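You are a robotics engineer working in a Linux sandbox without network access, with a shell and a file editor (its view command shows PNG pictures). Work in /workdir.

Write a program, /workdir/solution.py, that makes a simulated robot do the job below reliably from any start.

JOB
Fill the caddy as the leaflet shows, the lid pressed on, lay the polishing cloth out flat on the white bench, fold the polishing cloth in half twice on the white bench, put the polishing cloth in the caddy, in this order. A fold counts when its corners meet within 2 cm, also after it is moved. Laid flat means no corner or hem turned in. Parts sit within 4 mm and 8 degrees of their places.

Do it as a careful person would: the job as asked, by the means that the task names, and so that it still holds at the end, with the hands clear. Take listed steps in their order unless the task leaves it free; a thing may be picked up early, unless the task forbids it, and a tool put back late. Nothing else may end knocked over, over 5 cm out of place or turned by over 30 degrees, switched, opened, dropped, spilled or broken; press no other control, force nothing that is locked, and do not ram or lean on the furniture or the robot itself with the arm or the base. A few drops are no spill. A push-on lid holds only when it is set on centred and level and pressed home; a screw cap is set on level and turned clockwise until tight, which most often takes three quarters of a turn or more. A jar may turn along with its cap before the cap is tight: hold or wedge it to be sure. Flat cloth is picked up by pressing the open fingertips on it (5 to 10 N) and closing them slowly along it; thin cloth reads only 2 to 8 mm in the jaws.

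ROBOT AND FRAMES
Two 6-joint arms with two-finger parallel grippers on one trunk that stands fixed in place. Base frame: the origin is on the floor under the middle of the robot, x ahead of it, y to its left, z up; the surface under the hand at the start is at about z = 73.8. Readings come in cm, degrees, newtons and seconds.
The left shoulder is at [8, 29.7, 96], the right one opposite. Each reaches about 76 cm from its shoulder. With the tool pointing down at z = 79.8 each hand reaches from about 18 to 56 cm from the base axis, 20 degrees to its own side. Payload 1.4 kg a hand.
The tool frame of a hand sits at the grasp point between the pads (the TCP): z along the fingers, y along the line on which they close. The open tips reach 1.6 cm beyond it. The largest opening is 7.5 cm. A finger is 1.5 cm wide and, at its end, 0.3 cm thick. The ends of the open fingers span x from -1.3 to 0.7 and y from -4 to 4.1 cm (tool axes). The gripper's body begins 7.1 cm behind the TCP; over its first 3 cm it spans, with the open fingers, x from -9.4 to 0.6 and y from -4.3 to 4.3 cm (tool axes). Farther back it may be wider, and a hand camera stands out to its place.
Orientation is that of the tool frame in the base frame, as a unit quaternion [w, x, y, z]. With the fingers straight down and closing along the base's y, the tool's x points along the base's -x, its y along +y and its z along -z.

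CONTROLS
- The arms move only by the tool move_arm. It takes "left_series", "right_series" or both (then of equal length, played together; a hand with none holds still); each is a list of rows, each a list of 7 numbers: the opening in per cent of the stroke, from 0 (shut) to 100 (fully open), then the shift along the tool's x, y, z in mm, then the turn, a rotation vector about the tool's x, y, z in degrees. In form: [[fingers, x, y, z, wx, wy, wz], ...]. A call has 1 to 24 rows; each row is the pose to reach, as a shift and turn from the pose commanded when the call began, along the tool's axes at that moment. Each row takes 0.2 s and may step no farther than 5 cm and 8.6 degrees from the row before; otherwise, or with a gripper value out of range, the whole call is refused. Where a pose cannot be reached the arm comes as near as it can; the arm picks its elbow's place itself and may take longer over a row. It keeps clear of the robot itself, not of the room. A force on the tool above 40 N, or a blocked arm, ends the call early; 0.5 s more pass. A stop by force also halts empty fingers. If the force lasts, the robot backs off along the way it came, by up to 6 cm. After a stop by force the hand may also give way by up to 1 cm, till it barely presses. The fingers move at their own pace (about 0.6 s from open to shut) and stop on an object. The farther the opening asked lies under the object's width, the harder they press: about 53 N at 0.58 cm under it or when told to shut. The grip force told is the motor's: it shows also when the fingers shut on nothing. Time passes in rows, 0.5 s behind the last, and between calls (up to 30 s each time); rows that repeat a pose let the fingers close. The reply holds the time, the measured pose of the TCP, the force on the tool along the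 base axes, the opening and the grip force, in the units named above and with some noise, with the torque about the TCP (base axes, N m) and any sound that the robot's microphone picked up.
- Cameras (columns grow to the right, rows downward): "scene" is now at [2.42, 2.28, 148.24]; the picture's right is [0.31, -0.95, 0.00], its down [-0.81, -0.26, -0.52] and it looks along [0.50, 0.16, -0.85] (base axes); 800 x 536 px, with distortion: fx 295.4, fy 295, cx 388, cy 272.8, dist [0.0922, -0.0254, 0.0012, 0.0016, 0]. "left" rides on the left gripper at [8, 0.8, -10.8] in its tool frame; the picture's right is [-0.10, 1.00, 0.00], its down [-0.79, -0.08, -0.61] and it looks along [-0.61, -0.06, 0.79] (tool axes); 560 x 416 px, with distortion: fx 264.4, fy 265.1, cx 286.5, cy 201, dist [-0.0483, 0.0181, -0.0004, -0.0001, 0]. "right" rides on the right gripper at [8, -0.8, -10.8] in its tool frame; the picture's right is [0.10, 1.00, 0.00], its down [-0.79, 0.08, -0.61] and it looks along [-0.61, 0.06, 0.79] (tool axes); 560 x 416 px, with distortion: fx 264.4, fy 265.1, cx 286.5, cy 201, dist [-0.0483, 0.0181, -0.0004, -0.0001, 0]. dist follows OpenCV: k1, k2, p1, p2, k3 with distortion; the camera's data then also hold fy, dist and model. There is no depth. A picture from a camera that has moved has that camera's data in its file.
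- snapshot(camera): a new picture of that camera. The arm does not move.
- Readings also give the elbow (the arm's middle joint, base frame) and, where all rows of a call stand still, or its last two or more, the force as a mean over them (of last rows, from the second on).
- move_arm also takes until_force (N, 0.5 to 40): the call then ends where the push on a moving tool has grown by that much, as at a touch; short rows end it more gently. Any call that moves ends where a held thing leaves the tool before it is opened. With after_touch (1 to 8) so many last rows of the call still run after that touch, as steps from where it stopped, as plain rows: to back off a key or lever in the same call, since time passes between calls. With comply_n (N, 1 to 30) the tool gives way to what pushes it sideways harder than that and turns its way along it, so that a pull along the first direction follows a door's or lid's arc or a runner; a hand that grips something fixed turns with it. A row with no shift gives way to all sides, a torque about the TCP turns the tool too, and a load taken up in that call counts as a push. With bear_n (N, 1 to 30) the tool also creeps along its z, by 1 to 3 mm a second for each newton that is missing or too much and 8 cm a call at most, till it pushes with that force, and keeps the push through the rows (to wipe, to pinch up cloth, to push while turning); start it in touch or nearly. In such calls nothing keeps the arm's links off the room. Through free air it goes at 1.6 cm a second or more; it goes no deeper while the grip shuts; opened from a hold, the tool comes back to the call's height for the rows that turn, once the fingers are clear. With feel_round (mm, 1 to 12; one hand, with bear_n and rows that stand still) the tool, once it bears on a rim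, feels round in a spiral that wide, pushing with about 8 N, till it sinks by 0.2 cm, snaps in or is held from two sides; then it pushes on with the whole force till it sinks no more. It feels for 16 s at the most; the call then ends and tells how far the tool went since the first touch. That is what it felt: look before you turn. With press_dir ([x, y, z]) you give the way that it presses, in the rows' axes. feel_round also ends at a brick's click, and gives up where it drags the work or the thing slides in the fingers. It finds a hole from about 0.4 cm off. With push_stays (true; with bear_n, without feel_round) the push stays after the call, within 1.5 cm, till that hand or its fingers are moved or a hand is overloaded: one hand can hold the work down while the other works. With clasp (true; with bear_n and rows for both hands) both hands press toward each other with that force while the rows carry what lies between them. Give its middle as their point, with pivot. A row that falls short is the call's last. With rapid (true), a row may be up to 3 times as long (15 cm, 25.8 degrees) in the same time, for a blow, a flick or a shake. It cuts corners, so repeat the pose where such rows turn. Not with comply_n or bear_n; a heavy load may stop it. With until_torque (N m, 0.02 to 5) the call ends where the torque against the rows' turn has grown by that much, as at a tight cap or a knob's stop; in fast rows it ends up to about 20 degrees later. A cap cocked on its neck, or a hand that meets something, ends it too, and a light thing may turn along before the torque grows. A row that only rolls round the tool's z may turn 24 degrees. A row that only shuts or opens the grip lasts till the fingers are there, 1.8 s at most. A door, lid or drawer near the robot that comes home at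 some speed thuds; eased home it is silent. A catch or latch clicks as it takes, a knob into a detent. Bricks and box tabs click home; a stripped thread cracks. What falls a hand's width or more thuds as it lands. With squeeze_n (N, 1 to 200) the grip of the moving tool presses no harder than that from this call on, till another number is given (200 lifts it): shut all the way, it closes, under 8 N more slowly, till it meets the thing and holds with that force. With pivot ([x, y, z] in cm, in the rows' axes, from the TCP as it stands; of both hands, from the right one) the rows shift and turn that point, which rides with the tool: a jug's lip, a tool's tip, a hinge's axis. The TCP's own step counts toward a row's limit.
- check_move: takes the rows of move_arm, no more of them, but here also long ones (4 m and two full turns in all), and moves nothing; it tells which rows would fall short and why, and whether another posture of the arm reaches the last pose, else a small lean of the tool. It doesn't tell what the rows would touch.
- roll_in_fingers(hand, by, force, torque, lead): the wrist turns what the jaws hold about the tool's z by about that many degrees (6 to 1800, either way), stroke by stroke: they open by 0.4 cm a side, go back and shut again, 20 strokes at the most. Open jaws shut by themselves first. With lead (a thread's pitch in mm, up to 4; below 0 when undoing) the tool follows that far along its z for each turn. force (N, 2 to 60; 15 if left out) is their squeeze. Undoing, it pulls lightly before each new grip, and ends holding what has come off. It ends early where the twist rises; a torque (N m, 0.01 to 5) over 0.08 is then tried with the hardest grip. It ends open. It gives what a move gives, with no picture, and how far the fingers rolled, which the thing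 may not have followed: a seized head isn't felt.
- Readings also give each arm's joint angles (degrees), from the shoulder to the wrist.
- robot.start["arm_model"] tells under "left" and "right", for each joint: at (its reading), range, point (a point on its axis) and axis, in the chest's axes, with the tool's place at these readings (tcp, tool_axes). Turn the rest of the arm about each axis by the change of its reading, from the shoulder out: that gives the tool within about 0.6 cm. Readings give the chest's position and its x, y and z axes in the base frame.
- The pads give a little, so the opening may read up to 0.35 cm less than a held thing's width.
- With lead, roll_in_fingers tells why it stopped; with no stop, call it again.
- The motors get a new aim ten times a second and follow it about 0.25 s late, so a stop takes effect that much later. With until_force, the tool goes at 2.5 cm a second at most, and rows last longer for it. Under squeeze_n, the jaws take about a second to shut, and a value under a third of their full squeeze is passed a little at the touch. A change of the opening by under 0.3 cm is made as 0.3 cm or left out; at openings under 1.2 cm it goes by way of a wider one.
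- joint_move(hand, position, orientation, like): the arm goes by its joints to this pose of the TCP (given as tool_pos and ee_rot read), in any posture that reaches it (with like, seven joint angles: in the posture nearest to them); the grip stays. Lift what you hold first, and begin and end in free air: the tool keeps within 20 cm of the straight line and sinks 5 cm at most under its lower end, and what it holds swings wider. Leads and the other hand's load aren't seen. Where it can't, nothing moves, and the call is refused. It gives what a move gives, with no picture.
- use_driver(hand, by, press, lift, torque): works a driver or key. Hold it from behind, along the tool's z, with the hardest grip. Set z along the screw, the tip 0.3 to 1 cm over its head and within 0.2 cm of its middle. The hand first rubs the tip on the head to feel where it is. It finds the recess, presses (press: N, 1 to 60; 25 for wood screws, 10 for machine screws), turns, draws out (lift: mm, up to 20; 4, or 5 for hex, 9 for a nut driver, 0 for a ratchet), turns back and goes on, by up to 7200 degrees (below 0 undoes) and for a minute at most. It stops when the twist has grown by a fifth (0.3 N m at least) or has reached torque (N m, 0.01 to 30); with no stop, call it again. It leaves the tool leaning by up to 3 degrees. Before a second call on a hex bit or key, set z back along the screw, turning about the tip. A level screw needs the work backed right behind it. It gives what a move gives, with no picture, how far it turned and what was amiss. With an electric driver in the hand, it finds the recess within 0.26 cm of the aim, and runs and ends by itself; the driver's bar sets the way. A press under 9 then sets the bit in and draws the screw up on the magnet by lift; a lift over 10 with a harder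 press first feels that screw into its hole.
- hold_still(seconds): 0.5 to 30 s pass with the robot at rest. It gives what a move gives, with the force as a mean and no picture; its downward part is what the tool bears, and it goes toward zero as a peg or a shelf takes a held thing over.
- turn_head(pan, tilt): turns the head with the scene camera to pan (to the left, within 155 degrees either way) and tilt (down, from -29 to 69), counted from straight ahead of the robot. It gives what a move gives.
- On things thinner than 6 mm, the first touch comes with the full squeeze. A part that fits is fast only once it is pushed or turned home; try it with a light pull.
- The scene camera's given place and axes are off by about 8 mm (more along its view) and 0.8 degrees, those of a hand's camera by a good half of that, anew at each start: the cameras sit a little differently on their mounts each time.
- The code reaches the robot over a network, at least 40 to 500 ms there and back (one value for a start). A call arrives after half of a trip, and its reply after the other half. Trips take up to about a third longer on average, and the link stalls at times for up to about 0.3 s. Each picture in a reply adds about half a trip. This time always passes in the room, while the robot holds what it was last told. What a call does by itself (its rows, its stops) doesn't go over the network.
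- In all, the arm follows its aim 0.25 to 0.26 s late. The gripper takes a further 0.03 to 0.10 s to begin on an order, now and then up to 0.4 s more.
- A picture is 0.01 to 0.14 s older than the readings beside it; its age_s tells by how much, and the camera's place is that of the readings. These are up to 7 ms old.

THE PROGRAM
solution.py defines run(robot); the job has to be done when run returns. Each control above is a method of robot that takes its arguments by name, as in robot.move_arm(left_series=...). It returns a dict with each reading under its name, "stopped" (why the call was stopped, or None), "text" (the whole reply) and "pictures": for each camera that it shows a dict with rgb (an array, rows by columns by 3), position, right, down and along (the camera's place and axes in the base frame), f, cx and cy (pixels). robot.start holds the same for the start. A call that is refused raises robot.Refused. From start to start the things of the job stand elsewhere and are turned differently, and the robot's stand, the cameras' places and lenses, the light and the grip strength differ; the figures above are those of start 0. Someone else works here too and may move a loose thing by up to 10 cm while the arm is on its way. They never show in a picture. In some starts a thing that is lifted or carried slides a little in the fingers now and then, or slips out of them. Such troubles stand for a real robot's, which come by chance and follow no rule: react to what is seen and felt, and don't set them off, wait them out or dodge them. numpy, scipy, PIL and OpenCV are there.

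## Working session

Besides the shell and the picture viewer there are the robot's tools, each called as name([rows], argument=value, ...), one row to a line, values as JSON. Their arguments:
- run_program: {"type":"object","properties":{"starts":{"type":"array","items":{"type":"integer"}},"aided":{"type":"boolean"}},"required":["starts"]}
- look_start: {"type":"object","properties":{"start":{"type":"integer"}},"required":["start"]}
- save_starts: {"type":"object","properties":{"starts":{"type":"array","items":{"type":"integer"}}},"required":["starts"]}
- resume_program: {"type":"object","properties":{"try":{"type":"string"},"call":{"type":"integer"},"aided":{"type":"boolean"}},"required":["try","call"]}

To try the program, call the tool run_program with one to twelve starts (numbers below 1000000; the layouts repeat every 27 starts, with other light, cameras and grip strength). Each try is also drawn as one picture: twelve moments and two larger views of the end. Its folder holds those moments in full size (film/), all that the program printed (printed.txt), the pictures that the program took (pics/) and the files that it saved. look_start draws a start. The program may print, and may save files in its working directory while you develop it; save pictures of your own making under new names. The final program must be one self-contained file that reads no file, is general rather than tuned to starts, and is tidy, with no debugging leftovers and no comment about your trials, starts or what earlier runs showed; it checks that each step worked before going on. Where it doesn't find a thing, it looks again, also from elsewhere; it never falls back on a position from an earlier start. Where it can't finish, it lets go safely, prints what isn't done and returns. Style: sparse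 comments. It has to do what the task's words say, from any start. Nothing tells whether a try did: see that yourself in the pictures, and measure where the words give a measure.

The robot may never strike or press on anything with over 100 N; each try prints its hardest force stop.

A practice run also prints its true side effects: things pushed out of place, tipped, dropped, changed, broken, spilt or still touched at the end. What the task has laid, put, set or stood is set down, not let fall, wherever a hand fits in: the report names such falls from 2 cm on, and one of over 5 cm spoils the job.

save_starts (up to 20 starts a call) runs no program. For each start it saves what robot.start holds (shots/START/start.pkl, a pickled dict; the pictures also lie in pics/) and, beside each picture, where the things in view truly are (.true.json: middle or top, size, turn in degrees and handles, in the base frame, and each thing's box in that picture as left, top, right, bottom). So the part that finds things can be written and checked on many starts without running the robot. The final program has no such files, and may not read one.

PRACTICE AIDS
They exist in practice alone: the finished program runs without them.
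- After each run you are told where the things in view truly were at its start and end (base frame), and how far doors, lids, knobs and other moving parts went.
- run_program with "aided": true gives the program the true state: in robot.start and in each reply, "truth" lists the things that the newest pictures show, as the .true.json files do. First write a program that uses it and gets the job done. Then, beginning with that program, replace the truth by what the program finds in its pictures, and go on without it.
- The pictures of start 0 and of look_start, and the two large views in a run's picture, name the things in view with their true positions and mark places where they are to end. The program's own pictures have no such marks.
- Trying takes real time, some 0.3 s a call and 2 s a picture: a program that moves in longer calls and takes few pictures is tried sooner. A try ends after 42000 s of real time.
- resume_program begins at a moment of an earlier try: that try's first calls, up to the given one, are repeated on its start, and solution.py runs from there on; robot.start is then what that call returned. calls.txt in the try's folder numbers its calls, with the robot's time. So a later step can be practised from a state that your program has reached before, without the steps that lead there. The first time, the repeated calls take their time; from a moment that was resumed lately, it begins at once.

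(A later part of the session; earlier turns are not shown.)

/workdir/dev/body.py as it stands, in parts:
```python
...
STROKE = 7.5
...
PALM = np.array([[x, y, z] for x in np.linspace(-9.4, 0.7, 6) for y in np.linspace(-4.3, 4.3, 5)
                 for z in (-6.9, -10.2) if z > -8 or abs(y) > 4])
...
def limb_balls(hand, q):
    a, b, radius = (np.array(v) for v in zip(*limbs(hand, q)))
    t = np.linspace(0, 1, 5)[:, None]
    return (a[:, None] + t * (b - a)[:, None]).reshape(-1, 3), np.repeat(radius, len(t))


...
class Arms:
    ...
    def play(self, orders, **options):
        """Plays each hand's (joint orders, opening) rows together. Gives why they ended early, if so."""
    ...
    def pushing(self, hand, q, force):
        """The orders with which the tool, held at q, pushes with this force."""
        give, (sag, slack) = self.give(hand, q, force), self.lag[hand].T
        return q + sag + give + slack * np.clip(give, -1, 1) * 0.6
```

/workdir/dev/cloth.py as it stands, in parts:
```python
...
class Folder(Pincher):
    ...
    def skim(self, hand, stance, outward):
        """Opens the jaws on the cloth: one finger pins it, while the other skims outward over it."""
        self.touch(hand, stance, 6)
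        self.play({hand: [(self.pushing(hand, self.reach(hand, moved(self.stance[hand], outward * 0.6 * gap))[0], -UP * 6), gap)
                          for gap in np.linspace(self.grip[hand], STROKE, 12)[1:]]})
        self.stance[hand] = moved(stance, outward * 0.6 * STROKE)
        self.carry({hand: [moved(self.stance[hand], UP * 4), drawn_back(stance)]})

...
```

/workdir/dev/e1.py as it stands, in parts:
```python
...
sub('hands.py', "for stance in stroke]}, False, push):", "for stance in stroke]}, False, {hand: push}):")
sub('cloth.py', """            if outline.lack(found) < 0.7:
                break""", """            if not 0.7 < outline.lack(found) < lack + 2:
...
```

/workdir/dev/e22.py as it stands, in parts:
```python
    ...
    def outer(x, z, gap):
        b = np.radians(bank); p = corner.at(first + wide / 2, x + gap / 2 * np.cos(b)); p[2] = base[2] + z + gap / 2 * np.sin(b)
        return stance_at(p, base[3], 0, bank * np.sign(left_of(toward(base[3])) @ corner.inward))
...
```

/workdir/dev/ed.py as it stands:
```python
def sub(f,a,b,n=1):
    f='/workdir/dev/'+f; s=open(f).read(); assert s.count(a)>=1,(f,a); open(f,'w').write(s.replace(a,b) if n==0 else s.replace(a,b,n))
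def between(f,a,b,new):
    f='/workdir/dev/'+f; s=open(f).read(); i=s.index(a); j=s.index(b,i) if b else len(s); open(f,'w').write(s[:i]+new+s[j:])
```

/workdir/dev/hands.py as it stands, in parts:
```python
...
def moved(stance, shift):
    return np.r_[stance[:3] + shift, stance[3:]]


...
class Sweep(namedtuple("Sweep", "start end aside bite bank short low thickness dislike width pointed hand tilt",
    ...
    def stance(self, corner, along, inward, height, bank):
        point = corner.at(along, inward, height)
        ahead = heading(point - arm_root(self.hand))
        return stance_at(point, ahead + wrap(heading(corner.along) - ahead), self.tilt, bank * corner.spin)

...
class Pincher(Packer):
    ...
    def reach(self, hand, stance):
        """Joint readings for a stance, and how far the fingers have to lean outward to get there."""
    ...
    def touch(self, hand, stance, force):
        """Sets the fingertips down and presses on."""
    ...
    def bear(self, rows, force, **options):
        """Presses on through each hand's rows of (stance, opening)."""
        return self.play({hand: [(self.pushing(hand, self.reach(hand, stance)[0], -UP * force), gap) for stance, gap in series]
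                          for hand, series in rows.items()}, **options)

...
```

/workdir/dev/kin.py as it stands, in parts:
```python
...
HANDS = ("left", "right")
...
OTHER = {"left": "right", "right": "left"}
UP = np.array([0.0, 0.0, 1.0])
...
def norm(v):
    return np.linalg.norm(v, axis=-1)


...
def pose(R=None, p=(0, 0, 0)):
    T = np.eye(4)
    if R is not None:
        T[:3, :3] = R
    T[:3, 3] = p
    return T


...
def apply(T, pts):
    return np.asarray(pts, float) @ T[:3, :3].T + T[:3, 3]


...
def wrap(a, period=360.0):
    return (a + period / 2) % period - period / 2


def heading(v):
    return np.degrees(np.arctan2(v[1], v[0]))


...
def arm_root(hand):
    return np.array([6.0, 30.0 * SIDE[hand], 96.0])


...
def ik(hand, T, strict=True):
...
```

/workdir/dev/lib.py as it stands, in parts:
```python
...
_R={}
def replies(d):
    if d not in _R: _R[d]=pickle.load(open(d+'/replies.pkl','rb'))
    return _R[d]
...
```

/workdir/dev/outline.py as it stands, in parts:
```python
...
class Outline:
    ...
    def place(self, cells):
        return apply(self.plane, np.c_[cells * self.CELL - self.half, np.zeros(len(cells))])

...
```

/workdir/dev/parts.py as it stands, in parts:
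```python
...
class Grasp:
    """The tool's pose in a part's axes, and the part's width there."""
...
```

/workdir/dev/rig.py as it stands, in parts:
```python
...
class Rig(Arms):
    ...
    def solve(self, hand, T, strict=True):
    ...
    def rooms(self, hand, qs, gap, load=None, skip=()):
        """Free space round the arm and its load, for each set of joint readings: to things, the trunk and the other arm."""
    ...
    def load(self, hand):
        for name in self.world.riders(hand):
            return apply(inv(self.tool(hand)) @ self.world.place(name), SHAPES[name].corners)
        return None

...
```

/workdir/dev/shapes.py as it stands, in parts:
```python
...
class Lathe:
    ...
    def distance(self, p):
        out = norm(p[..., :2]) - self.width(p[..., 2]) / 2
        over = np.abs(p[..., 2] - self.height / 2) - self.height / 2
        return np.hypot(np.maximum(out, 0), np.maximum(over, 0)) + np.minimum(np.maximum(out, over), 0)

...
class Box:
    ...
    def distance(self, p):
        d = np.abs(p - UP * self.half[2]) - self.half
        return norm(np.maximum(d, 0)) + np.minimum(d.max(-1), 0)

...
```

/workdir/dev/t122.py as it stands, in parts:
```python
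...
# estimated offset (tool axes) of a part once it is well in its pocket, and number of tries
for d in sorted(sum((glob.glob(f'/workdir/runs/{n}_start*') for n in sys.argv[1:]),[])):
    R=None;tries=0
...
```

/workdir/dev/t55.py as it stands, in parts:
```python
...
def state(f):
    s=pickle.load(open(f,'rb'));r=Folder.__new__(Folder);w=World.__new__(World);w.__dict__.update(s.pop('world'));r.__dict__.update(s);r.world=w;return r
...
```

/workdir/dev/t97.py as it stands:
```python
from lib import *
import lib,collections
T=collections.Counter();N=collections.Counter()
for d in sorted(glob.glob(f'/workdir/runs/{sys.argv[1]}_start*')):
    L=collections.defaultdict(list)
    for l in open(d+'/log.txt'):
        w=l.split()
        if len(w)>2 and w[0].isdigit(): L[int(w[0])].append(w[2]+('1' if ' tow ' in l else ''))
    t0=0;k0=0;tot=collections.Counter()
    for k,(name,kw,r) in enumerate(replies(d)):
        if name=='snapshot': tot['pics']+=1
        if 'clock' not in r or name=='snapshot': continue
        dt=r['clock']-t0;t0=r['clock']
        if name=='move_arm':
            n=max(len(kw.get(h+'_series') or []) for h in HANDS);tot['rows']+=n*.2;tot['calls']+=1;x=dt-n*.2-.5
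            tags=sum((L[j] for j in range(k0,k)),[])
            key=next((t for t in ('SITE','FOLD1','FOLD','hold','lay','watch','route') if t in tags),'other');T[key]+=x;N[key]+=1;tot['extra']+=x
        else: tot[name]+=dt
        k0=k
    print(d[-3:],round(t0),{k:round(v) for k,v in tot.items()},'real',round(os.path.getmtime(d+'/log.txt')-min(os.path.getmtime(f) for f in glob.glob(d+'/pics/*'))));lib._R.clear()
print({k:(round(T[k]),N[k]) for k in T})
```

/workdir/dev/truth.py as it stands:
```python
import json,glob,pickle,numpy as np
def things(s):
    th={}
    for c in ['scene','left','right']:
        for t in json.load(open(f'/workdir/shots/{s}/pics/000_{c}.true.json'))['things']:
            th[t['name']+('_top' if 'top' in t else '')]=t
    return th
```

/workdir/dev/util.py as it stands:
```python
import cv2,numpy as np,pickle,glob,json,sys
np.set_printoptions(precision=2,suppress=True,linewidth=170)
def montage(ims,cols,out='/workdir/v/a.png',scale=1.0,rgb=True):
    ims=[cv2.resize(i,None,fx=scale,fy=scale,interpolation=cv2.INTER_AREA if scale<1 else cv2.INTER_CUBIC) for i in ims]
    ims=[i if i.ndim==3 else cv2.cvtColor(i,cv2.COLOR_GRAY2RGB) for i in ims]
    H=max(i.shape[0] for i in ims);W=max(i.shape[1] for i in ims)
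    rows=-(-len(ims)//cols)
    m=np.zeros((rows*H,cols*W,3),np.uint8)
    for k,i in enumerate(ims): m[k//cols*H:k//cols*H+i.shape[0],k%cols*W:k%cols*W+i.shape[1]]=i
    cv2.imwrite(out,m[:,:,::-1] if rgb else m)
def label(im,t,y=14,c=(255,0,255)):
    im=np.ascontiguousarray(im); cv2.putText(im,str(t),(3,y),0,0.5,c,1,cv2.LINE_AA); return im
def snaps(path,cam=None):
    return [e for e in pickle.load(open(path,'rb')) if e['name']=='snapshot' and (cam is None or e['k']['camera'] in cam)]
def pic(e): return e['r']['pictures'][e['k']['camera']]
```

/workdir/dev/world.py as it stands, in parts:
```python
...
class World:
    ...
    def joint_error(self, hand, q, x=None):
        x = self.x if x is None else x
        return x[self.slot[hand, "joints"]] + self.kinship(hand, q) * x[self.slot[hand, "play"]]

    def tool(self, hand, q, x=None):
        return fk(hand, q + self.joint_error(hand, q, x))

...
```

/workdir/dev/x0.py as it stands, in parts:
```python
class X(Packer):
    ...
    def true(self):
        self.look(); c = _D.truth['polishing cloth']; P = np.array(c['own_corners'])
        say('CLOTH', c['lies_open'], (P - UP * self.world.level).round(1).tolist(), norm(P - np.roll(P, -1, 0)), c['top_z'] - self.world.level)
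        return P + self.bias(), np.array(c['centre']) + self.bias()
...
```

```bash
cd /workdir/dev; sed -n 1,75p body.py; cat lib.py | head -60; sed -n 1,30p t55.py; ls /workdir/runs/141_start287/ /workdir/runs/138_start260
```

```text
# ---------------------------------------------------------------- the robot's body

STROKE = 7.5
FINGER_OUTLINE = np.array([[0.77, 1.96, -4.86], [0.7, 0.67, -1.58], [0.64, 0.13, 1.55], [0.0, 0, 1.37],
                           [-0.65, 0, 1.26], [-2.12, 0, -0.54], [-4.02, 0, -3.57]])
FINGER_BODY = np.array([[x, y, z] for z, far, thick in (
    (1.4, -0.65, 0.3), (0.6, -1.25, 0.4), (-0.3, -2.0, 0.5), (-1.3, -2.6, 0.7), (-2.4, -3.3, 1.05),
    (-3.6, -4.05, 1.5), (-5.2, -5.1, 2.15), (-7.1, -6.2, 2.3))
    for x in np.linspace(0.72, far, 3 if z > -2 else 5) for y in (0, thick)])
FINGER_SLIDE = np.vstack([rectangle([-4.3, 0.3, z], [5.1, 2.2]) for z in (-6.8, -9.5)])
PALM = np.array([[x, y, z] for x in np.linspace(-9.4, 0.7, 6) for y in np.linspace(-4.3, 4.3, 5)
                 for z in (-6.9, -10.2) if z > -8 or abs(y) > 4])
CAMERA_SIZE = 1.6
SHELF = Box([23.5, 81, 4])
SHELF_AT = np.array([3.5, 0, 85.6])
BALL = unit([[a, b, c] for a in (-1, 0, 1) for b in (-1, 0, 1) for c in (-1, 0, 1) if a or b or c])


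def both_fingers(points, gap):
    return [(points + [0, gap / 2, 0]) * [1, s, 1] for s in (1, -1)]


def gripper_parts(gap):
    return both_fingers(FINGER_BODY, gap) + both_fingers(FINGER_SLIDE, gap) + [PALM]


def tip_drop(R, gap=0.0):
    """How far the lowest point of the fingers lies below the TCP."""
    return -(np.vstack(both_fingers(FINGER_OUTLINE[2:], gap)) @ R[2, :3]).min()


def limbs(hand, q):
    """Upper arm, elbow, forearm, wrist, two motors, camera stalk and camera as (end, end, radius)."""
    T, (shoulder, elbow, fore, wrist) = chain(hand, q)
    bend = elbow + rot_z(q[0]) @ rot_y(q[1] + q[2] - 90) @ [5, 0, 5.5]
    motor, foot, lens = apply(T, [[-4.4, 0, -11], [-2, 0, -12.5], [8.6, 0.8 * SIDE[hand], -11.6]])
    knuckle = wrist + rot_z(q[0]) @ rot_y(sum(q[1:4]) - 90) @ [-1, 0, 5.5]
    return [(shoulder, elbow, 4.2), (elbow, bend, 5.4), (bend, fore, 4.6), (fore, wrist, 4.8), (wrist, knuckle, 3.4),
            (wrist, motor, 3.4), (foot, lens, 0.8), (lens, lens, CAMERA_SIZE)]


def limb_balls(hand, q):
    a, b, radius = (np.array(v) for v in zip(*limbs(hand, q)))
    t = np.linspace(0, 1, 5)[:, None]
    return (a[:, None] + t * (b - a)[:, None]).reshape(-1, 3), np.repeat(radius, len(t))


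def arm_balls(hand, q):
    """Arm and hand as balls, with the gap that the robot keeps between the arms' links."""
    centres, radii = limb_balls(hand, q)
    radii[:25] += np.repeat([1, 1, 1, 1, 2], 5)
    return np.c_[np.vstack([centres, apply(fk(hand, q), [[-4.4, 0, -8], [-1, 0, -2]])]), np.r_[radii, 5.5, 2.5]]


def apart(a, b):
    return (spatial.distance.cdist(a[:, :3], b[:, :3]) - a[:, 3:] - b[:, 3]).min()


def bent(q, least):
    """The same posture with the elbow bent at least so far."""
    return q + max(0, least - q[2]) * np.array([0, -0.5, 1, -0.5, 0, 0])


def row_share(hand, a, b):
    """The step between two sets of joint readings, as a share of the longest row."""
    step = untwist(inv(fk(hand, a)) @ fk(hand, b))
    return max(norm(step[:3]) / 5.0, norm(step[3:]) / 8.6)


class Trouble(Exception):
    """The job can't go on."""


import sys,time,os; sys.path.insert(0,'/workdir/dev')
from util import *
from truth import things
MODS=[m for m in ('kin','view','shapes','body','world','find','rig','parts','outline','hands','cloth','job') if os.path.exists(f'/workdir/dev/{m}.py')]
def dbg(*a,**k): pass
for m in MODS: exec(compile(open(f'/workdir/dev/{m}.py').read(),f'/workdir/dev/{m}.py','exec'))
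NAMES={'tin':'beeswax tin','lid':'tin lid','brush':'round wax brush','flask':'small oil flask','cork':'cork block','stand':'brush stand','caddy':'caddy'}
def joints(st,h):
    a=st[h+'_joint angles'];s=SIDE[h]
    return np.array([-s*a[0],a[1],a[3],a[4],s*(a[5]-90),-s*a[6]])
def mask_robot(v,st):
    B=inv(v.T);m=v.hull(apply(B,SHELF.corners+SHELF_AT),3)
    for h in HANDS:
        q=joints(st,h)
        for a,b,r in limbs(h,q): m|=v.hull(apply(B,np.vstack([a+BALL*(r+.7),b+BALL*(r+.7)])),3)
        for P in gripper_parts(7.5): m|=v.hull(apply(B@fk(h,q),P),5)
    v.clear=~m
def draw(v,shape,T,im,c=(255,0,255)):
    _,px,_=edge_pixels(v,shape,T)
    for p in np.round(px).astype(int): im[p[1],p[0]]=c
def run_dir(n,s): return f'/workdir/runs/{int(n):03d}_start{s}'
_R={}
def replies(d):
    if d not in _R: _R[d]=pickle.load(open(d+'/replies.pkl','rb'))
    return _R[d]
def looks(d): return [k for k,r in enumerate(replies(d)) if r[0]=='snapshot']
def get_view(d,n):
    name,k,r=replies(d)[n];cam=k['camera'];p=dict(r['pictures'][cam])
    F=[f for f in sorted(glob.glob(d+'/pics/*.png'),key=lambda f:int(os.path.basename(f).split('_')[0])) if not os.path.basename(f).startswith('000')]
    L=looks(d);p['rgb']=cv2.imread(F[L.index(n)-len(L)])[:,:,::-1].copy()
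    v=View(p);v.hand=None if cam=='scene' else cam;i=v.info=r.get('view');v.n=n
    if i:
        v.T=i['T'];v.white=i['white'];v.clear=np.unpackbits(i['clear'])[:v.height*v.width].reshape(v.height,v.width)>0
    t=r.get('truth');v.truth={x['name']+('_top' if 'top' in x else ''):x for x in ((t['things'] if isinstance(t,dict) else t) if t else [])}
    return v

def _at_height(self, px, z):
    K = np.array([[self.focal[0], 0, self.centre[0]], [0, self.focal[1], self.centre[1]], [0, 0, 1]]); px = np.asarray(px, float)
    xy = cv2.undistortPoints(px.reshape(-1, 1, 2), K, self.dist).reshape(px.shape)
    d = np.concatenate([xy, np.ones_like(xy[..., :1])], -1) @ self.T[:3, :3].T
    return self.T[:3, 3] + d * ((z - self.T[2, 3]) / np.minimum(d[..., 2:], -1e-3))
View.at_height = _at_height
# head view of each corner of flat states, with lack and the true displacement
from lib import *
def state(f):
    s=pickle.load(open(f,'rb'));r=Folder.__new__(Folder);w=World.__new__(World);w.__dict__.update(s.pop('world'));r.__dict__.update(s);r.world=w;return r
def head(d,n):
    r=state(f'{d}/state_s{n}.pkl');v=get_view(d,max(k for k in looks(d) if k<=n));zone=r.bench@pose(p=[-12,0,0.1])
    bare=~v.hull(apply(inv(v.T)@r.world.place('caddy'),SHAPES['caddy'].corners),2)
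    return r,v,Outline(v,zone,(27,49),bare),np.array(v.truth['polishing cloth']['own_corners'])
if __name__=='__main__':
  rows=[]
  for d in sorted(glob.glob('/workdir/runs/%s_*'%sys.argv[1])):
    L=[l.split() for l in open(d+'/log.txt') if len(l.split())>3]
    for i,w in enumerate(L):
        if w[2]=='CLOTH' and w[3]=='0' and float(w[7])<1.3:
            ks=[]
            for x in L[i+1:]:
                if x[2]=='CLOTH': break
                if x[2]=='lack': ks.append((int(x[-1]),x[3]))
            if not ks: continue
            r,v,o,P=head(d,int(w[0]));C=[c for c,_ in o.hems()];idx=[np.argmin(norm(P-c.point)) for c in C]
            P=P+apply(r.world.place('caddy'),UP*1.5)-v.truth['caddy']['centre'];mid=np.array(v.truth['polishing cloth']['centre'])+P[0]-v.truth['polishing cloth']['own_corners'][0]
            for c,k in zip(C,idx): rows.append((21.0-norm((P[k]-mid)[:2]),P[k,2]-r.world.level,o.lack(c),[b for a,b in ks if a==k][:1],d[-3:],w[0],k,c.point[0]))
  rows.sort(key=lambda r:-r[0])
  for r in rows:
    if r[0]>1.3 or r[2]>0.85 or (r[3] and (r[3][0]=='None' or float(r[3][0])>0.85)): print('in %.1f z %.1f head %.1f close %s %s:%s c%d x%.0f'%(r[:3]+(''.join(r[3]),)+r[4:]))
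  print(len(rows))
/workdir/runs/138_start260:
calls.txt
film
film.png
log.txt
o022_tin.jpg
pics
printed.txt
replies.pkl
solution.py
state_tin.pkl

/workdir/runs/141_start287/:
calls.txt
film
film.png
log.txt
o022_tin.jpg
pics
printed.txt
replies.pkl
solution.py
state_tin.pkl
```

```bash
cd /workdir/dev; cat > t123.py <<'E'
from t55 import *
np.set_printoptions(precision=1,suppress=True,linewidth=220)
st=pickle.load(open('/workdir/shots/17/start.pkl','rb'))
print([j['range'] for j in st['arm_model']['right']['joints']] if 'joints' in st['arm_model']['right'] else st['arm_model']['right'])
for s in (17,44,71,98,125):
    import json
    t=json.load(open(glob.glob(f'/workdir/shots/{s}/pics/*scene.true.json')[0]));t=t['things'] if isinstance(t,dict) else t
    print(s,[x.get('centre') or x.get('middle') for x in t if x['name']=='tin lid'])
# reach of the pad point for the lid grasp
for tilt in (42,49,57,61,65,70,75):
    g=Grasp('lid',0,tilt);best=None
    for r in np.arange(60,85,.1):
        T=pose(p=[6+r,-30,73.5])@g.T;q=ik('right',T)
        if q is not None: best=(r,q,apply(T,PALM)[:,2].min()-73.5,(limb_balls('right',q)[0][:,2]-limb_balls('right',q)[1]).min()-73.5)
    print(tilt,best)
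for f in ('141_start287','138_start260'):
    r=state(f'/workdir/runs/{f}/state_tin.pkl');T=r.world.place('lid')
    print(f,T[:3,3],r.world.level,[(h,norm((T[:3,3]-arm_root(h))[:2]),r.world.joint_error(h,r.q[h])) for h in HANDS])
    for h in HANDS:
      for tilt in (49,57,61,65,70):
        g=Grasp('lid',heading(T[:3,3]-arm_root(h)),tilt);tool=T@g.T;q=r.solve(h,tool,False)
        print(h,tilt,q,(r.world.tool(h,q)-tool)[:3,3],r.rooms(h,[q],7.5,skip=['lid',OTHER[h]])[0])
E
python t123.py
```

```text
{'at': [42.1, 13.86, 0.0, 79.29, 84.96, 90.51, 42.01], 'range': [[-148.0, 173.0], [-88.0, 118.0], [0.0, 0.0], [2.0, 175.0], [-88.0, 88.0], [2.0, 178.0], [-118.0, 118.0]], 'point': [[6.0, -30.0, -4.09], [7.48, -28.66, 0.0], [7.48, -28.66, 0.0], [12.17, -24.42, 25.63], [30.57, -7.8, 30.28], [33.68, -4.99, 23.01], [30.86, -7.58, 19.35]], 'axis': [[0.0, 0.0, 1.0], [-0.6704, 0.742, 0.0], [0.0, 0.0, 0.0], [-0.6704, 0.742, 0.0], [-0.6704, 0.742, 0.0], [-0.7416, -0.6701, -0.033], [0.0304, 0.0155, -0.9994]], 'slides': [False, False, False, False, False, False, False], 'tcp': [26.86, -7.38, 6.13], 'tool_axes': [[-0.9995, -0.0012, -0.0305], [-0.0016, 0.9999, 0.0155], [0.0304, 0.0155, -0.9994]]}
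17 [[79.2, -0.9, 74.1]]
44 [[79.2, -0.9, 73.9]]
71 [[79.2, -0.9, 73.8]]
98 [[58.3, -8.7, 75.3]]
125 [[79.2, -0.9, 74.1]]
42 (np.float64(66.6000000000001), array([ 0. , 82.6, 28.7, 26.7,  0. , -0. ]), np.float64(6.459425938902456), np.float64(3.0660748284112316))
49 (np.float64(69.10000000000014), array([ 0. , 84.7, 28.5, 17.8,  0. , -0. ]), np.float64(5.718416220156428), np.float64(1.2396879726519217))
57 (np.float64(71.60000000000016), array([ 0. , 87.9, 27.5,  7.6,  0. , -0. ]), np.float64(4.771879611800259), np.float64(-0.8938144103979653))
61 (np.float64(72.60000000000018), array([ 0. , 89.1, 28.1,  1.8,  0. , -0. ]), np.float64(4.264164108653176), np.float64(-1.966726362590279))
65 (np.float64(73.5000000000002), array([ 0. , 90.8, 27.9, -3.7,  0. , -0. ]), np.float64(3.7367458444867054), np.float64(-3.0367798429215327))
70 (np.float64(74.4000000000002), array([  0. ,  93. ,  27.8, -10.8,   0. ,  -0. ]), np.float64(3.053688653854749), np.float64(-4.362388376723274))
75 (np.float64(75.00000000000021), array([  0. ,  95.1,  28.3, -18.4,   0. ,  -0. ]), np.float64(2.3490653815389493), np.float64(-5.6652991341628365))
141_start287 [79.8 -0.8 73.5] 73.46680697691716 [('left', np.float64(79.94849440431217), array([-0.9, -0.2,  0.4, -1.7,  1.4,  4.8])), ('right', np.float64(79.33783578261621), array([ 0.1, -0.4,  1.1, -2.6,  0.3,  1.1]))]
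left 49 [-21.8  85.   27.   20.5  -1.4  -4.9] [-9.9  4.1  0.4] [-0.9 20.6  8. ]
left 57 [-21.8  87.4  27.   10.1  -1.4  -4.9] [-7.7  3.2  0.7] [-0.7 20.6  8. ]
left 61 [-21.8  88.8  27.    4.7  -1.4  -4.9] [-6.7  2.8  0.8] [-1.2 20.6  8. ]
left 65 [-21.8  90.3  27.   -0.8  -1.4  -4.9] [-5.8  2.4  0.9] [-2.1 20.6  8. ]
left 70 [-21.8  92.3  27.   -7.8  -1.4  -4.9] [-5.   2.1  1. ] [-3.4 20.6  8. ]
right 49 [21.6 84.9 27.  21.  -0.2 -1. ] [-9.5 -3.7  0.4] [-0.5 20.7  8. ]
right 57 [21.6 87.3 27.  10.6 -0.2 -1. ] [-7.2 -2.8  0.7] [-0.2 20.7  8. ]
right 61 [21.6 88.7 27.   5.2 -0.2 -1. ] [-6.2 -2.4  0.8] [-1.2 20.7  8. ]
right 65 [21.6 90.3 27.  -0.4 -0.2 -1. ] [-5.4 -2.1  0.8] [-2.2 20.7  8. ]
right 70 [21.6 92.3 27.  -7.4 -0.2 -1. ] [-4.5 -1.8  0.9] [-3.5 20.7  8. ]
138_start260 [79.8 -0.5 73.4] 73.42961411169763 [('left', np.float64(79.82427468173714), array([-1.1, -0.4,  0.3, -0.9,  2. ,  4.7])), ('right', np.float64(79.46544819889598), array([-0. ,  0. , -0.3, -1.4,  0.9,  0.2]))]
left 49 [-21.4  85.2  27.   19.7  -2.   -4.7] [-9.8  4.1  0.4] [-0.7 20.7  8. ]
left 57 [-21.4  87.7  27.    9.3  -2.   -4.7] [-7.5  3.1  0.7] [-0.6 20.7  8. ]
left 61 [-21.4  89.1  27.    3.9  -2.   -4.7] [-6.6  2.7  0.8] [-1.4 20.7  8. ]
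left 65 [-21.4  90.6  27.   -1.6  -2.   -4.7] [-5.7  2.4  0.9] [-2.2 20.7  8. ]
left 70 [-21.4  92.6  27.   -8.7  -2.   -4.7] [-4.9  2.   1. ] [-3.4 20.7  8. ]
right 49 [21.9 85.1 27.  20.6 -0.8 -0.1] [-9.5 -3.8  0.4] [-0.3 20.7  8. ]
right 57 [21.9 87.5 27.  10.1 -0.8 -0.1] [-7.2 -2.9  0.7] [-0.2 20.7  8. ]
right 61 [21.9 88.9 27.   4.7 -0.8 -0.1] [-6.2 -2.5  0.8] [-1.2 20.7  8. ]
right 65 [21.9 90.4 27.  -0.8 -0.8 -0.1] [-5.4 -2.1  0.9] [-2.2 20.7  8. ]
right 70 [21.9 92.5 27.  -7.9 -0.8 -0.1] [-4.5 -1.8  0.9] [-3.4 20.7  8. ]
```

```bash
cd /workdir; ls; grep -rIl "03:27" --include=*.txt --include=*.md . 2>/dev/null | head; cat NOTES* 2>/dev/null | head -20; cd dev; python t97.py 141 | tail -25
```

```text
dev
pics
runs
shots
solution.py
start0
v
286 1427 {'start': 0, 'pics': 231, 'rows': 649, 'calls': 555, 'extra': 478, 'joint_move': 4, 'hold_still': 20} real 1799176772
287 89 {'start': 0, 'pics': 35, 'rows': 46, 'calls': 32, 'extra': 26, 'joint_move': 2} real 1799174716
288 1127 {'start': 0, 'pics': 127, 'rows': 588, 'calls': 579, 'extra': 218, 'joint_move': 10, 'hold_still': 22} real 1799176813
289 1025 {'start': 0, 'pics': 121, 'rows': 533, 'calls': 372, 'extra': 292, 'joint_move': 2, 'hold_still': 13} real 1799176602
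290 1287 {'start': 0, 'pics': 131, 'rows': 692, 'calls': 453, 'extra': 344, 'joint_move': 5, 'hold_still': 20} real 1799176780
291 892 {'start': 0, 'pics': 107, 'rows': 490, 'calls': 328, 'extra': 219, 'joint_move': 6, 'hold_still': 12} real 1799176318
292 1078 {'start': 0, 'pics': 134, 'rows': 612, 'calls': 482, 'extra': 199, 'joint_move': 8, 'hold_still': 19} real 1799176755
293 1167 {'start': 0, 'pics': 107, 'rows': 592, 'calls': 422, 'extra': 332, 'joint_move': 10, 'hold_still': 23} real 1799176757
294 1247 {'start': 0, 'pics': 128, 'rows': 727, 'calls': 519, 'extra': 243, 'joint_move': 3, 'hold_still': 15} real 1799176757
295 1291 {'start': 0, 'pics': 138, 'rows': 716, 'calls': 546, 'extra': 273, 'joint_move': 8, 'hold_still': 21} real 1799176768
296 1246 {'start': 0, 'pics': 132, 'rows': 638, 'calls': 421, 'extra': 379, 'joint_move': 2, 'hold_still': 17} real 1799176762
297 1328 {'start': 0, 'pics': 137, 'rows': 745, 'calls': 507, 'extra': 306, 'joint_move': 7, 'hold_still': 16} real 1799176756
{'other': (1746, 4396), 'route': (463, 597), 'SITE': (326, 12), 'lay': (442, 98), 'hold': (160, 55), 'FOLD1': (52, 16), 'FOLD': (96, 22), 'watch': (23, 20)}
```

```bash
cd /workdir/dev; cat > t124.py <<'E'
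from lib import *
import lib
np.set_printoptions(precision=1,suppress=True,linewidth=220)
for d in sorted(sum((glob.glob(f'/workdir/runs/{n}_start*') for n in sys.argv[1:]),[])):
    R=replies(d);last={};L=[l.split() for l in open(d+'/log.txt')];out=[]
    for k,r in enumerate(R):
        t=r[2].get('truth') if isinstance(r[2],dict) else None
        if not t: continue
        for x in (t['things'] if isinstance(t,dict) else t):
            if x['name'] in('brush stand','caddy') and 'centre' in x:
                p=np.r_[x['centre'][:2],x.get('yaw',x.get('turn',0))]
                if x['name'] in last:
                    k0,p0=last[x['name']]
                    if norm((p-p0)[:2])>0.35 or abs(wrap(p[2]-p0[2]))>3:
                        ev=[w[2] for w in L if len(w)>2 and w[0].isdigit() and k0<=int(w[0])<=k and w[2] not in('follow','route','obs','touch','lag')]
                        print(d[-12:],x['name'],k0,k,p-p0,' '.join(ev[:12]))
                last[x['name']]=k,p
    lib._R.clear()
E
python t124.py 136 141
```

```text
136_start229 brush stand 1288 1289 [ 0.1 -0.3  4. ] 
136_start232 brush stand 284 285 [-0.6 -0.4  7. ] 
141_start290 brush stand 424 425 [ 0.  -0.8  4. ] 
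141_start295 brush stand 504 505 [  1.8  -1.4 -10. ] 
141_start297 brush stand 578 579 [ 0.6 -0.6 -9. ] 
```

```bash
cd /workdir/dev; for a in "141 290 405 426" "141 295 485 506" "141 297 565 580" "136 232 272 286"; do set -- $a; echo "== $2"; ./lg $1 $2 $3 $4 "" 150 | grep -vE " (obs|hold|touch|half) " | tail -7; done; grep SITE /workdir/runs/141_*/log.txt | cut -c15-120
```

```text
== 290
418 865s follow r n35 [-0.11 1.29 -2.55 1.45 -0.09 -0.56] 
418 865s lay -5.73 r [9 8]>[26 54] roll -45>-6 tilt 24 bank 0 lean 0
420 877s follow r n30 [-0.4 1.09 -2.46 1.58 0.27 -0.29] 
423 889s follow r n33 [ 0.06 0.03 1.26 -1.4 0.1 0. ] 
425 894s follow r n11 [-0.25 -0.32 1.69 -1.24 0.39 -0.49] 
425 894s route right 57 0.80 [2.6 2.6]
426 899s follow r n20 [ 2.35 -0.69 0.4 -0.73 -1.86 0.74] 
== 295
499 891s follow l n31 [-0.55 -0.92 0.81 -0.4 -1.01 0.1 ] 
500 891s corner [-1.3 1.5] seen-true [-3.2 0.5 0. ]
500 891s lack 1.14 D 40.5/37.3 z [0.8 0.1 1.9 1.0] 1
501 894s follow l n8 [-0.58 -0.12 -0.3 0.19 0.09 0.2 ] 
502 895s follow l n3 [ 0.68 0.03 0.51 -0.41 -0.53 0.12] 
503 896s follow l n3 [-0.47 -0.17 0.14 -0.07 0.48 -0.04] 
506 902s follow l n6 [ 0.86 1.21 -1.39 0.58 -0.31 -0.04] 
== 297
573 1153s follow l n32 [ 0.76 -0.05 -0.1 -0.19 -1.1 0.41] 
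574 1153s corner [0. 3.] seen-true [0.4 0.2 0.1]
574 1153s lack 2.11 D 40.9/41.7 z [-0.0 0.2 -0.0 -0.0] 2
575 1155s follow l n8 [ 0.48 -0.24 0.12 -0. -0.63 0.82] 
576 1157s follow l n3 [ 0.4 -0.3 0.53 -0.66 -0.56 0.77] 
577 1158s follow l n3 [ 0.16 -0.33 -0.26 0.87 -0.04 0.05] 
580 1164s follow l n6 [ 0.87 0.87 0.22 -0.39 0.01 0.31] 
== 232
276 560s follow l n28 [-0.4 0.35 0.18 2.49 -3.26 -0.34] r n28 [ 0.36 0.11 -0.6 -4.47 1.33 -0.17] 
279 571s follow l n27 [-1.33 -0.13 -0.04 -0.83 -1.65 -0.23] r n27 [ 1.01 0.23 -1.6 0.54 1.31 0.14] 
280 573s ! {'right': 'row 1 (row 1: the arm is stretched; short by 0.0 cm and 4.0 degrees)'}
281 576s follow l n11 [ 0.45 0.23 -0.17 -3.02 2.16 0.27] r n11 [-2.74 -3.33 15.2 -6.55 -0.16 -1.81] 
281 576s route left 63 0.80 [2.6 2.6]
283 588s follow l n48 [-4.72 -2.5 1.75 -2.26 6.34 -4.03] 
284 589s route right 64 0.30 [1.95 2.6 ]
141_start286/log.txt:464 556s SITE 14.78 [46. 18.] 4
141_start288/log.txt:253 277s SITE 21.90 [ 55. -18.] 14
141_start289/log.txt:173 254s SITE 4.34 [48.  6.] -16
141_start290/log.txt:151 239s SITE 4.35 [48. 12.] -9
141_start291/log.txt:151 202s SITE 5.20 [47. 12.] -8
141_start292/log.txt:209 257s SITE 4.92 [47.  6.] -8
141_start293/log.txt:167 244s SITE 21.56 [44. 15.] -3
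141_start294/log.txt:150 188s SITE 4.14 [48. 12.] -9
141_start295/log.txt:257 351s SITE 26.28 [45. 24.] 2
141_start295/log.txt:607 1087s SITE 22.68 [45. 24.] 2
141_start296/log.txt:171 295s SITE 5.78 [49. 16.] 1
141_start297/log.txt:191 297s SITE 19.73 [48. 24.] -3
```

```bash
cd /workdir/dev; python - <<'E'
from ed import *
sub('cloth.py','''        self.touch(hand, stance, 6)
        self.play({hand: [(self.pushing(hand, self.reach(hand, moved(self.stance[hand], outward * 0.6 * gap))[0], -UP * 6), gap)
                          for gap in np.linspace(self.grip[hand], STROKE, 12)[1:]]})
        self.stance[hand] = moved(stance, outward * 0.6 * STROKE)
''','''        gaps = np.linspace(self.grip[hand], STROKE, 12)[1:]
        clear = self.distance(stance[:3] + UP + np.outer(1.1 * gaps, outward), ["cloth"]) > 1.3
        gaps = gaps[:max(4, np.argmin([*clear, False]))]
        self.touch(hand, stance, 6)
        self.bear({hand: [(moved(self.stance[hand], outward * 0.6 * gap), gap) for gap in gaps]}, 6)
        self.stance[hand] = moved(stance, outward * 0.6 * gaps[-1])
''')
E
sed -n 75,200p body.py; ./lg 141 288 253 730 "" 140 | grep -E " (CLOTH|pinch|SLIP|lay|stretch) " | cut -c1-110 | head -70
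```

```text
class Slip(Trouble):
    """A step went wrong and may be tried again."""


class Blocked(Slip):
    """A step can't be done with things lying as they do."""


class Arms:
    """Drives the soft joints. Friction makes each trail its order by a slack, which is learnt on the way."""

    STIFFNESS = np.array([1.3, 1.25, 1.3, 0.37, 0.25, 0.25])

    def __init__(self, robot):
        self.robot = robot
        self.q, self.heard = {}, []
        self.synced = dict.fromkeys(HANDS, False)
        self.read(robot.start)
        self.order = dict(self.q)
        self.way = {hand: np.zeros(6) for hand in HANDS}
        self.lag = {hand: np.c_[np.zeros(6), [0.26, 0.88, 0.56, 0.5, 0.48, 0.38]] for hand in HANDS}
        self.doubt = {hand: np.tile(np.diag([0.1, 0.02]), (6, 1, 1)) for hand in HANDS}
        self.grip = {hand: self.gap(hand) if self.state[hand + "_finger_force"] < 5 else 0.0 for hand in HANDS}

    def read(self, reply):
        if "left_tool_pos" in reply:
            self.state = reply
            for hand in HANDS:
                R = Rotation.from_quat(np.roll(reply[hand + "_ee_rot"], -1)).as_matrix()
                self.q[hand] = ik(hand, pose(R, reply[hand + "_tool_pos"]), False)
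                self.synced[hand] &= not self.overstretched(hand)
        if reply.get("heard"):
            self.heard.append(str(reply["heard"]))
        return reply

    def gap(self, hand):
        return self.state[hand + "_finger_gap"]

    def overstretched(self, hand):
        return self.state[hand + "_joint angles"][3] < 10

    def sync(self, hand):
        """Makes the commanded pose a known one, with the elbow up; for a hand in free air."""
        if not self.synced[hand]:
            q = bent(self.q[hand], 30 * self.overstretched(hand))
            T, side = fk(hand, q), SIDE[hand]
            try:
                reply = self.robot.joint_move(hand=hand, position=T[:3, 3].tolist(),
                                              orientation=np.roll(Rotation.from_matrix(T[:3, :3]).as_quat(), 1).tolist(),
                                              like=np.r_[-side * q[0], q[1], 0, q[2:4], 90 + side * q[4], -side * q[5]].tolist())
            except self.robot.Refused:
                return
            self.read(reply)
            self.order[hand], self.way[hand], self.synced[hand] = q, np.zeros(6), not reply["stopped"]
            self.lag[hand][:, 0] = 0

    def play(self, orders, **options):
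        """Plays each hand's (joint orders, opening) rows together. Gives why they ended early, if so."""
        rows = {hand: [(self.order[hand], self.grip[hand])] for hand in orders}
        for k in range(max(map(len, orders.values()))):
            goal = {hand: series[min(k, len(series) - 1)] for hand, series in orders.items()}
            for count in itertools.count(2):
                steps = {hand: np.linspace(rows[hand][-1][0], goal[hand][0], count) for hand in orders}
                if all(row_share(hand, a, b) < 0.93 for hand, qs in steps.items() for a, b in zip(qs, qs[1:])):
                    break
            for hand, qs in steps.items():
                rows[hand] += [(q, goal[hand][1]) for q in qs[1:]]
        scale = np.repeat([10, 1], 3)
        for first in range(1, max(map(len, rows.values())), 24):
            series = {}
            for hand in orders:
                back = inv(fk(hand, self.order[hand]))
                part = rows[hand][first:first + 24]
                series[hand + "_series"] = [
                    np.r_[np.clip(100 * grip / STROKE, 0, 100), untwist(back @ fk(hand, q)) * scale].tolist()
                    for q, grip in part]
                self.order[hand], self.grip[hand] = part[-1]
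            reply = self.read(self.robot.move_arm(**series, **options))
            why = reply["stopped"] or next((f"short: {v}" for k, v in reply.items() if "out of reach" in k), None)
            if why:
                self.synced = dict.fromkeys(HANDS, False)
                for hand in orders:
                    self.order[hand], self.way[hand] = self.q[hand], np.zeros(6)
                return why
        return None

    def follow(self, paths, free=True, pushes=None, **options):
        """Makes the joints themselves follow the rows; learns from where they end up if the hand is free."""
        orders, moved, start = {}, {}, dict(self.q)
        for hand, path in paths.items():
            at, (sag, slack) = self.q[hand], self.lag[hand].T
            orders[hand], moved[hand] = [], np.zeros(6, bool)
            for (q, grip), force in zip(path, np.ones((len(path), 3)) * (pushes[hand] if pushes else 0)):
                going = np.abs(q - at) > 0.04
                self.way[hand] = np.where(going, np.sign(q - at), self.way[hand])
                at = np.where(going, q, at)
                moved[hand] |= going
                lead = self.way[hand] * slack * np.where(moved[hand], 1, 0.7) + self.give(hand, q, force)
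                orders[hand].append((at + sag + lead, grip))
        why = self.play(orders, **options)
        for hand, path in paths.items() if free and not why else []:
            miss, P = path[-1][0] - self.q[hand], self.doubt[hand]
            drift = 0.012 + min(0.003 * norm(self.q[hand] - start[hand]), 0.08) if self.synced[hand] else 1.0
            P += np.array([0.3, 1, 1, 1, 0.4, 0.4])[:, None, None] * np.diag([drift, 0.0003])
            H = np.c_[np.ones(6), self.way[hand]] * moved[hand][:, None]
            spread = (P @ H[..., None])[..., 0]
            gain = spread / ((spread * H).sum(1, keepdims=True) + 0.04 + 0.2 * (self.q[hand][2] < 40))
            self.lag[hand] = np.clip(self.lag[hand] + gain * np.clip(miss, -2.5, 2.5)[:, None], [-3, 0], [3, 1.5])
            self.synced[hand] &= np.abs(miss).max() < 4
            P -= gain[..., None] * spread[:, None]
        dbg("follow", self, paths, why)
        return why

    def give(self, hand, q, force):
        return np.degrees(jacobian(hand, q)[:3].T) @ force / 100 / self.STIFFNESS

    def pushing(self, hand, q, force):
        """The orders with which the tool, held at q, pushes with this force."""
        give, (sag, slack) = self.give(hand, q, force), self.lag[hand].T
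        return q + sag + give + slack * np.clip(give, -1, 1) * 0.6
253 277s CLOTH 0 area 0.16 flaw 19.61 open 0.17 
265 325s pinch l 1.1/0 0.25 [-30. 46. 1.] 
278 346s pinch r 1.3/0 0.19 [30. 46. 2.] 
282 354s stretch 23.08 20.65
283 355s lay -5.39 l [-4 45]>[22 14] roll 9>-26 tilt 46 bank 0 lean 7 r [13 59]>[39 28] roll -45>-60 tilt 46 b
293 386s CLOTH 0 area 0.75 flaw 6.68 open 0.73 
306 407s pinch l 1.1/0 0.00 [-50. 35. 3.] 
322 430s pinch l 0.8/0 0.00 [-50. 35. 3.] 
336 446s pinch l 0.5/1 0.00 [-50. 35. 3.] 
339 451s SLIP the cloth wasn't gripped
341 455s CLOTH 0 area 0.78 flaw 5.10 open 0.77 
356 476s pinch r 1.1/3 0.25 [42. 0. -2.] 
370 495s pinch l 0.9/0 0.00 [-78. 35. -1.] 
384 518s pinch l 0.7/0 0.00 [-78. 35. -1.] 
398 535s pinch l 0.5/0 0.00 [-78. 35. -1.] 
401 539s SLIP the cloth wasn't gripped
407 552s CLOTH 0 area 0.75 flaw 4.66 open 0.74 
421 572s pinch r 1.1/0 0.21 [73. 0. -0.] 
422 577s lay -7.85 r [-2 11]>[36 43] roll -32>20 tilt 12 bank 0 lean 1
431 605s CLOTH 0 area 0.39 flaw 15.05 open 0.38 
444 627s pinch l 1.1/1 0.21 [-59. 24. -1.] 
458 650s pinch r 1.1/2 0.00 [101. 0. -4.] 
474 669s pinch r 0.8/1 0.25 [101. 0. -4.] 
482 679s stretch 39.09 37.11
483 680s lay 16.45 l [-8 38]>[18 6] roll 23>-13 tilt 35 bank 0 lean 6 r [21 62]>[47 31] roll 126>106 tilt 0 ba
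493 715s CLOTH 0 area 0.51 flaw 18.45 open 0.48 
505 737s pinch l 1.1/0 0.27 [-38. 46. -3.] 
520 758s pinch r 1.1/4 0.27 [62. 12. -3.] 
526 767s stretch 25.28 22.41
527 768s lay -4.60 l [-4 44]>[22 13] roll 9>-26 tilt 46 bank 0 lean 5 r [13 59]>[39 28] roll 77>61 tilt 35 ban
538 800s CLOTH 0 area 0.47 flaw 16.74 open 0.49 
552 822s pinch r 1.3/5 1.24 [38. 0. 0.] 
555 829s lay -7.85 r [-2 11]>[36 43] roll -32>20 tilt 12 bank 0 lean 1
564 856s CLOTH 0 area 0.47 flaw 14.54 open 0.44 
577 876s pinch l 1.1/0 0.00 [-85. 35. -0.] 
592 899s pinch l 0.8/0 0.00 [-85. 35. -0.] 
607 916s pinch l 0.4/0 0.00 [-85. 35. -0.] 
610 920s SLIP the cloth wasn't gripped
612 925s CLOTH 0 area 0.47 flaw 14.59 open 0.45 
626 946s pinch r 1.1/1 0.25 [-62. 24. 2.] 
639 966s pinch l 0.9/0 0.27 [-62. 35. 4.] 
646 975s stretch 35.06 33.05
647 976s lay 2.87 l [-7 39]>[19 8] roll 24>-12 tilt 46 bank 0 lean 0 r [19 60]>[45 29] roll -17>-36 tilt 35 ba
657 1008s CLOTH 0 area 0.66 flaw 12.11 open 0.64 
671 1030s pinch l 1.1/3 0.32 [-60. 24. 1.] 
687 1050s pinch r 0.9/1 0.27 [80. 0. -3.] 
690 1056s stretch 26.85 25.00
691 1057s lay -4.08 l [-5 44]>[21 13] roll 9>-27 tilt 46 bank 0 lean 3 r [14 60]>[40 29] roll 120>102 tilt 0 b
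702 1090s CLOTH 0 area 0.81 flaw 3.89 open 0.82 
721 1119s pinch l 1.2/0 0.25 [-89. 24. 0.] r 1.3/0 0.25 [94. 0. 0.] 
725 1126s stretch 27.51 24.74
726 1127s lay 26.84 l [-3 46]>[23 14] roll 2>-34 tilt 24 bank -15 lean 40 r [16 62]>[43 30] roll 137>116 tilt 
```

```bash
cd /workdir/dev; cat t108.py | head -30; python t108.py 2 134 135 136 141 2>&1 | cut -c1-200 | tail -60; sed -n '/^def stagger/,/^def shortfall/p' outline.py | head -70
```

```text
# stow phases: pictures and gaps
from lib import *
import re
ims=[]
for n in sys.argv[2:]:
  for d in sorted(glob.glob(f'/workdir/runs/{n}_start*')):
    stow=0;row=[]
    for l in open(d+'/log.txt'):
        w=l.split()
        if len(w)<5: continue
        if w[2]=='CLOTH' and w[3]=='2': before=w[-1]
        if w[2]=='FOLD': stow='a0' in w;row=[];tries=0
        if stow and w[2]=='sweep': tries+=1;row=[('s',w[0],w[5],'')]
        if stow and w[2]=='T' and w[4] in('lift','down'):
            P=np.array([list(map(float,x.split())) for x in re.findall(r'\d\[([^]]*)\]',l)]);row.append((w[4],w[0],w[5],'(%.1f)'%spatial.distance.pdist(P).max() if len(P)==4 else '(?)'))
        if stow and w[2]=='T' and w[4]=='off' and len(row)>3:
            print(d[-3:],w[0],'x%d'%tries,before,*[r[2][1:]+r[3] for r in row],'->',w[-1])
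            k=row[int(sys.argv[1])];ims.append((float(w[-1]),label(cv2.imread(f'{d}/m{int(k[1]):03d}.jpg')[50:300,65:315,::-1].copy(),'%s %s>%s'%(d[-3:],k[3],w[-1]))))
montage([i for _,i in sorted(ims,key=lambda x:x[0])],7,scale=1)
202 86 x1 2.0 .47 .47(2.2) .47(2.1) .47(2.3) -> 2.1
202 408 x1 3.1 .53 .53(2.2) .53(2.3) .53(2.2) -> 2.5
216 523 x1 2.7 .47 .47(3.4) .47(3.4) .47(3.5) -> 2.6
216 965 x2 1.5 .47 .43(4.7) .43(5.5) .47(3.7) -> 3.1
217 512 x2 1.0 .46 .46(2.6) .46(2.6) .46(2.7) -> 1.7
217 874 x1 1.3 .49 .49(2.1) .49(2.1) .46(2.2) -> 1.8
217 1171 x1 1.4 .49 .49(0.9) .49(0.8) .49(0.8) -> 1.1
218 556 x1 1.9 .44 .44(3.0) .44(2.9) .44(2.8) -> 1.2
218 851 x1 2.0 .48 .44(1.8) .48(1.8) .44(1.8) -> 1.1
219 816 x1 2.2 .51 .51(2.1) .51(1.9) .51(2.0) -> 2.3
221 497 x1 1.7 .47 .47(1.3) .47(1.3) .47(1.4) -> 1.3
221 817 x1 3.1 .47 .47(2.7) .47(2.7) .47(2.7) -> 2.7
222 476 x1 1.5 .49 .46(2.2) .46(2.0) .46(2.0) -> 1.6
222 1098 x1 3.3 .46 .46(5.2) .46(3.9) .46(2.5) -> 1.4
223 590 x1 2.2 .46 .46(2.4) .46(2.3) .46(2.3) -> 1.6
223 1131 x1 3.3 .53 .53(3.7) .53(3.6) .49(3.5) -> 4.0
224 609 x1 1.7 .48 .46(3.2) .46(4.2) .46(3.6) -> 2.1
224 972 x1 2.1 .46 .46(3.9) .46(4.0) .46(4.0) -> 3.1
225 570 x1 3.8 .53 .50(2.8) .50(2.8) .50(3.1) -> 4.8
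225 1065 x4 2.4 .43 .43(3.0) .43(3.1) .43(3.0) -> 3.1
227 699 x1 1.4 .53 .49(2.3) .53(2.4) .49(2.4) -> 1.7
230 534 x1 1.2 .48 .48(1.9) .48(1.9) .48(2.0) -> 1.3
231 444 x1 2.1 .43 .43(3.6) .43(3.6) .43(3.6) -> 2.0
233 471 x1 1.2 .50 .50(1.1) .50(1.0) .50(1.2) -> 1.4
235 962 x1 0.7 .50 .49(2.4) .49(2.3) .49(2.5) -> 1.4
236 450 x1 1.1 .46 .46(2.2) .46(2.0) .46(2.2) -> 1.8
236 1059 x2 1.6 .42 .40(5.9) .40(27.9) .40(12.4) -> 12.4
237 491 x1 1.1 .48 .48(1.9) .48(1.8) .48(1.6) -> 1.4
238 690 x2 1.2 .50 .48(5.0) .48(6.9) .45(7.5) -> 7.5
289 491 x1 1.2 .47 .47(1.8) .47(1.8) .47(1.9) -> 1.4
290 395 x1 1.1 .45 .45(3.0) .45(3.2) .45(5.1) -> 3.7
291 439 x1 0.7 .48 .48(1.7) .48(1.5) .48(1.4) -> 0.8
296 552 x1 1.1 .48 .48(1.6) .48(1.8) .46(1.7) -> 0.6
def stagger(view, corner):
    """How far apart the layers' edges lie at a corner, along its hem and across it, in a view along that hem; or None."""
    run, off = np.meshgrid(*[np.arange(-3, 9, 0.05)] * 2, indexing="ij")
    px = view.project(corner.at(run[..., None], off[..., None], 0.5))
    rgb, known = sample(np.float32(view.rgb), px), ndimage.binary_erosion(view.shows(px), iterations=10, border_value=1)
    rich, bright = sample(yellowness(view), px), rgb[..., :2].min(2) - rgb[..., 2]
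    yellow = (rich > 0.6 * np.percentile(rich * known, 88)) & (bright > 0.3 * np.percentile(bright * known, 88))
    blobs = ndimage.label(ndimage.binary_opening(yellow, iterations=3))[0]
    cloth = blobs == np.argmax(np.bincount(blobs[known], minlength=2)[1:]) + 1
    cloth = np.logical_or.accumulate(cloth, 0) & np.logical_or.accumulate(cloth, 1)
    depth = ndimage.distance_transform_cdt(cloth, "taxicab") * known
    if np.mean(depth > 7) < 0.1:
        return None
    shade = np.log(rgb.sum(2) + 20)
    nearest = ndimage.distance_transform_edt(depth <= 4, return_distances=False, return_indices=True)
    shade = np.where(depth > 4, shade, ndimage.gaussian_filter(shade[tuple(nearest)], 3))
    along, across = edge_strength(shade, depth > 7), edge_strength(shade.T, depth.T > 7)
    spots = np.c_[run[depth > 0], off[depth > 0]]
    tip = spots[spots.sum(1).argmin()]
    if known[np.hypot(run - tip[0], off - tip[1]) < 1.8].mean() < 0.8:
        return None
    spots = spots[np.abs(spots - tip).max(1) < 3.5]
    side, front = (spots[np.argmin(spots @ way)] for way in ([0.4, 1], [1, 0.27]))
    run, off = run - front[0], off - side[1]
    hems = edge_lines(along, across.T) & (run < 3) & (off < 4.5)
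    ends = edge_lines(across, along.T).T & (run < 4.5) & (off < 2.5)
    return 0.8 * run[ends].max(initial=0) - 0.2, off[hems].max(initial=front[1] - side[1])


def shortfall(view, corner, tip, bare):
```

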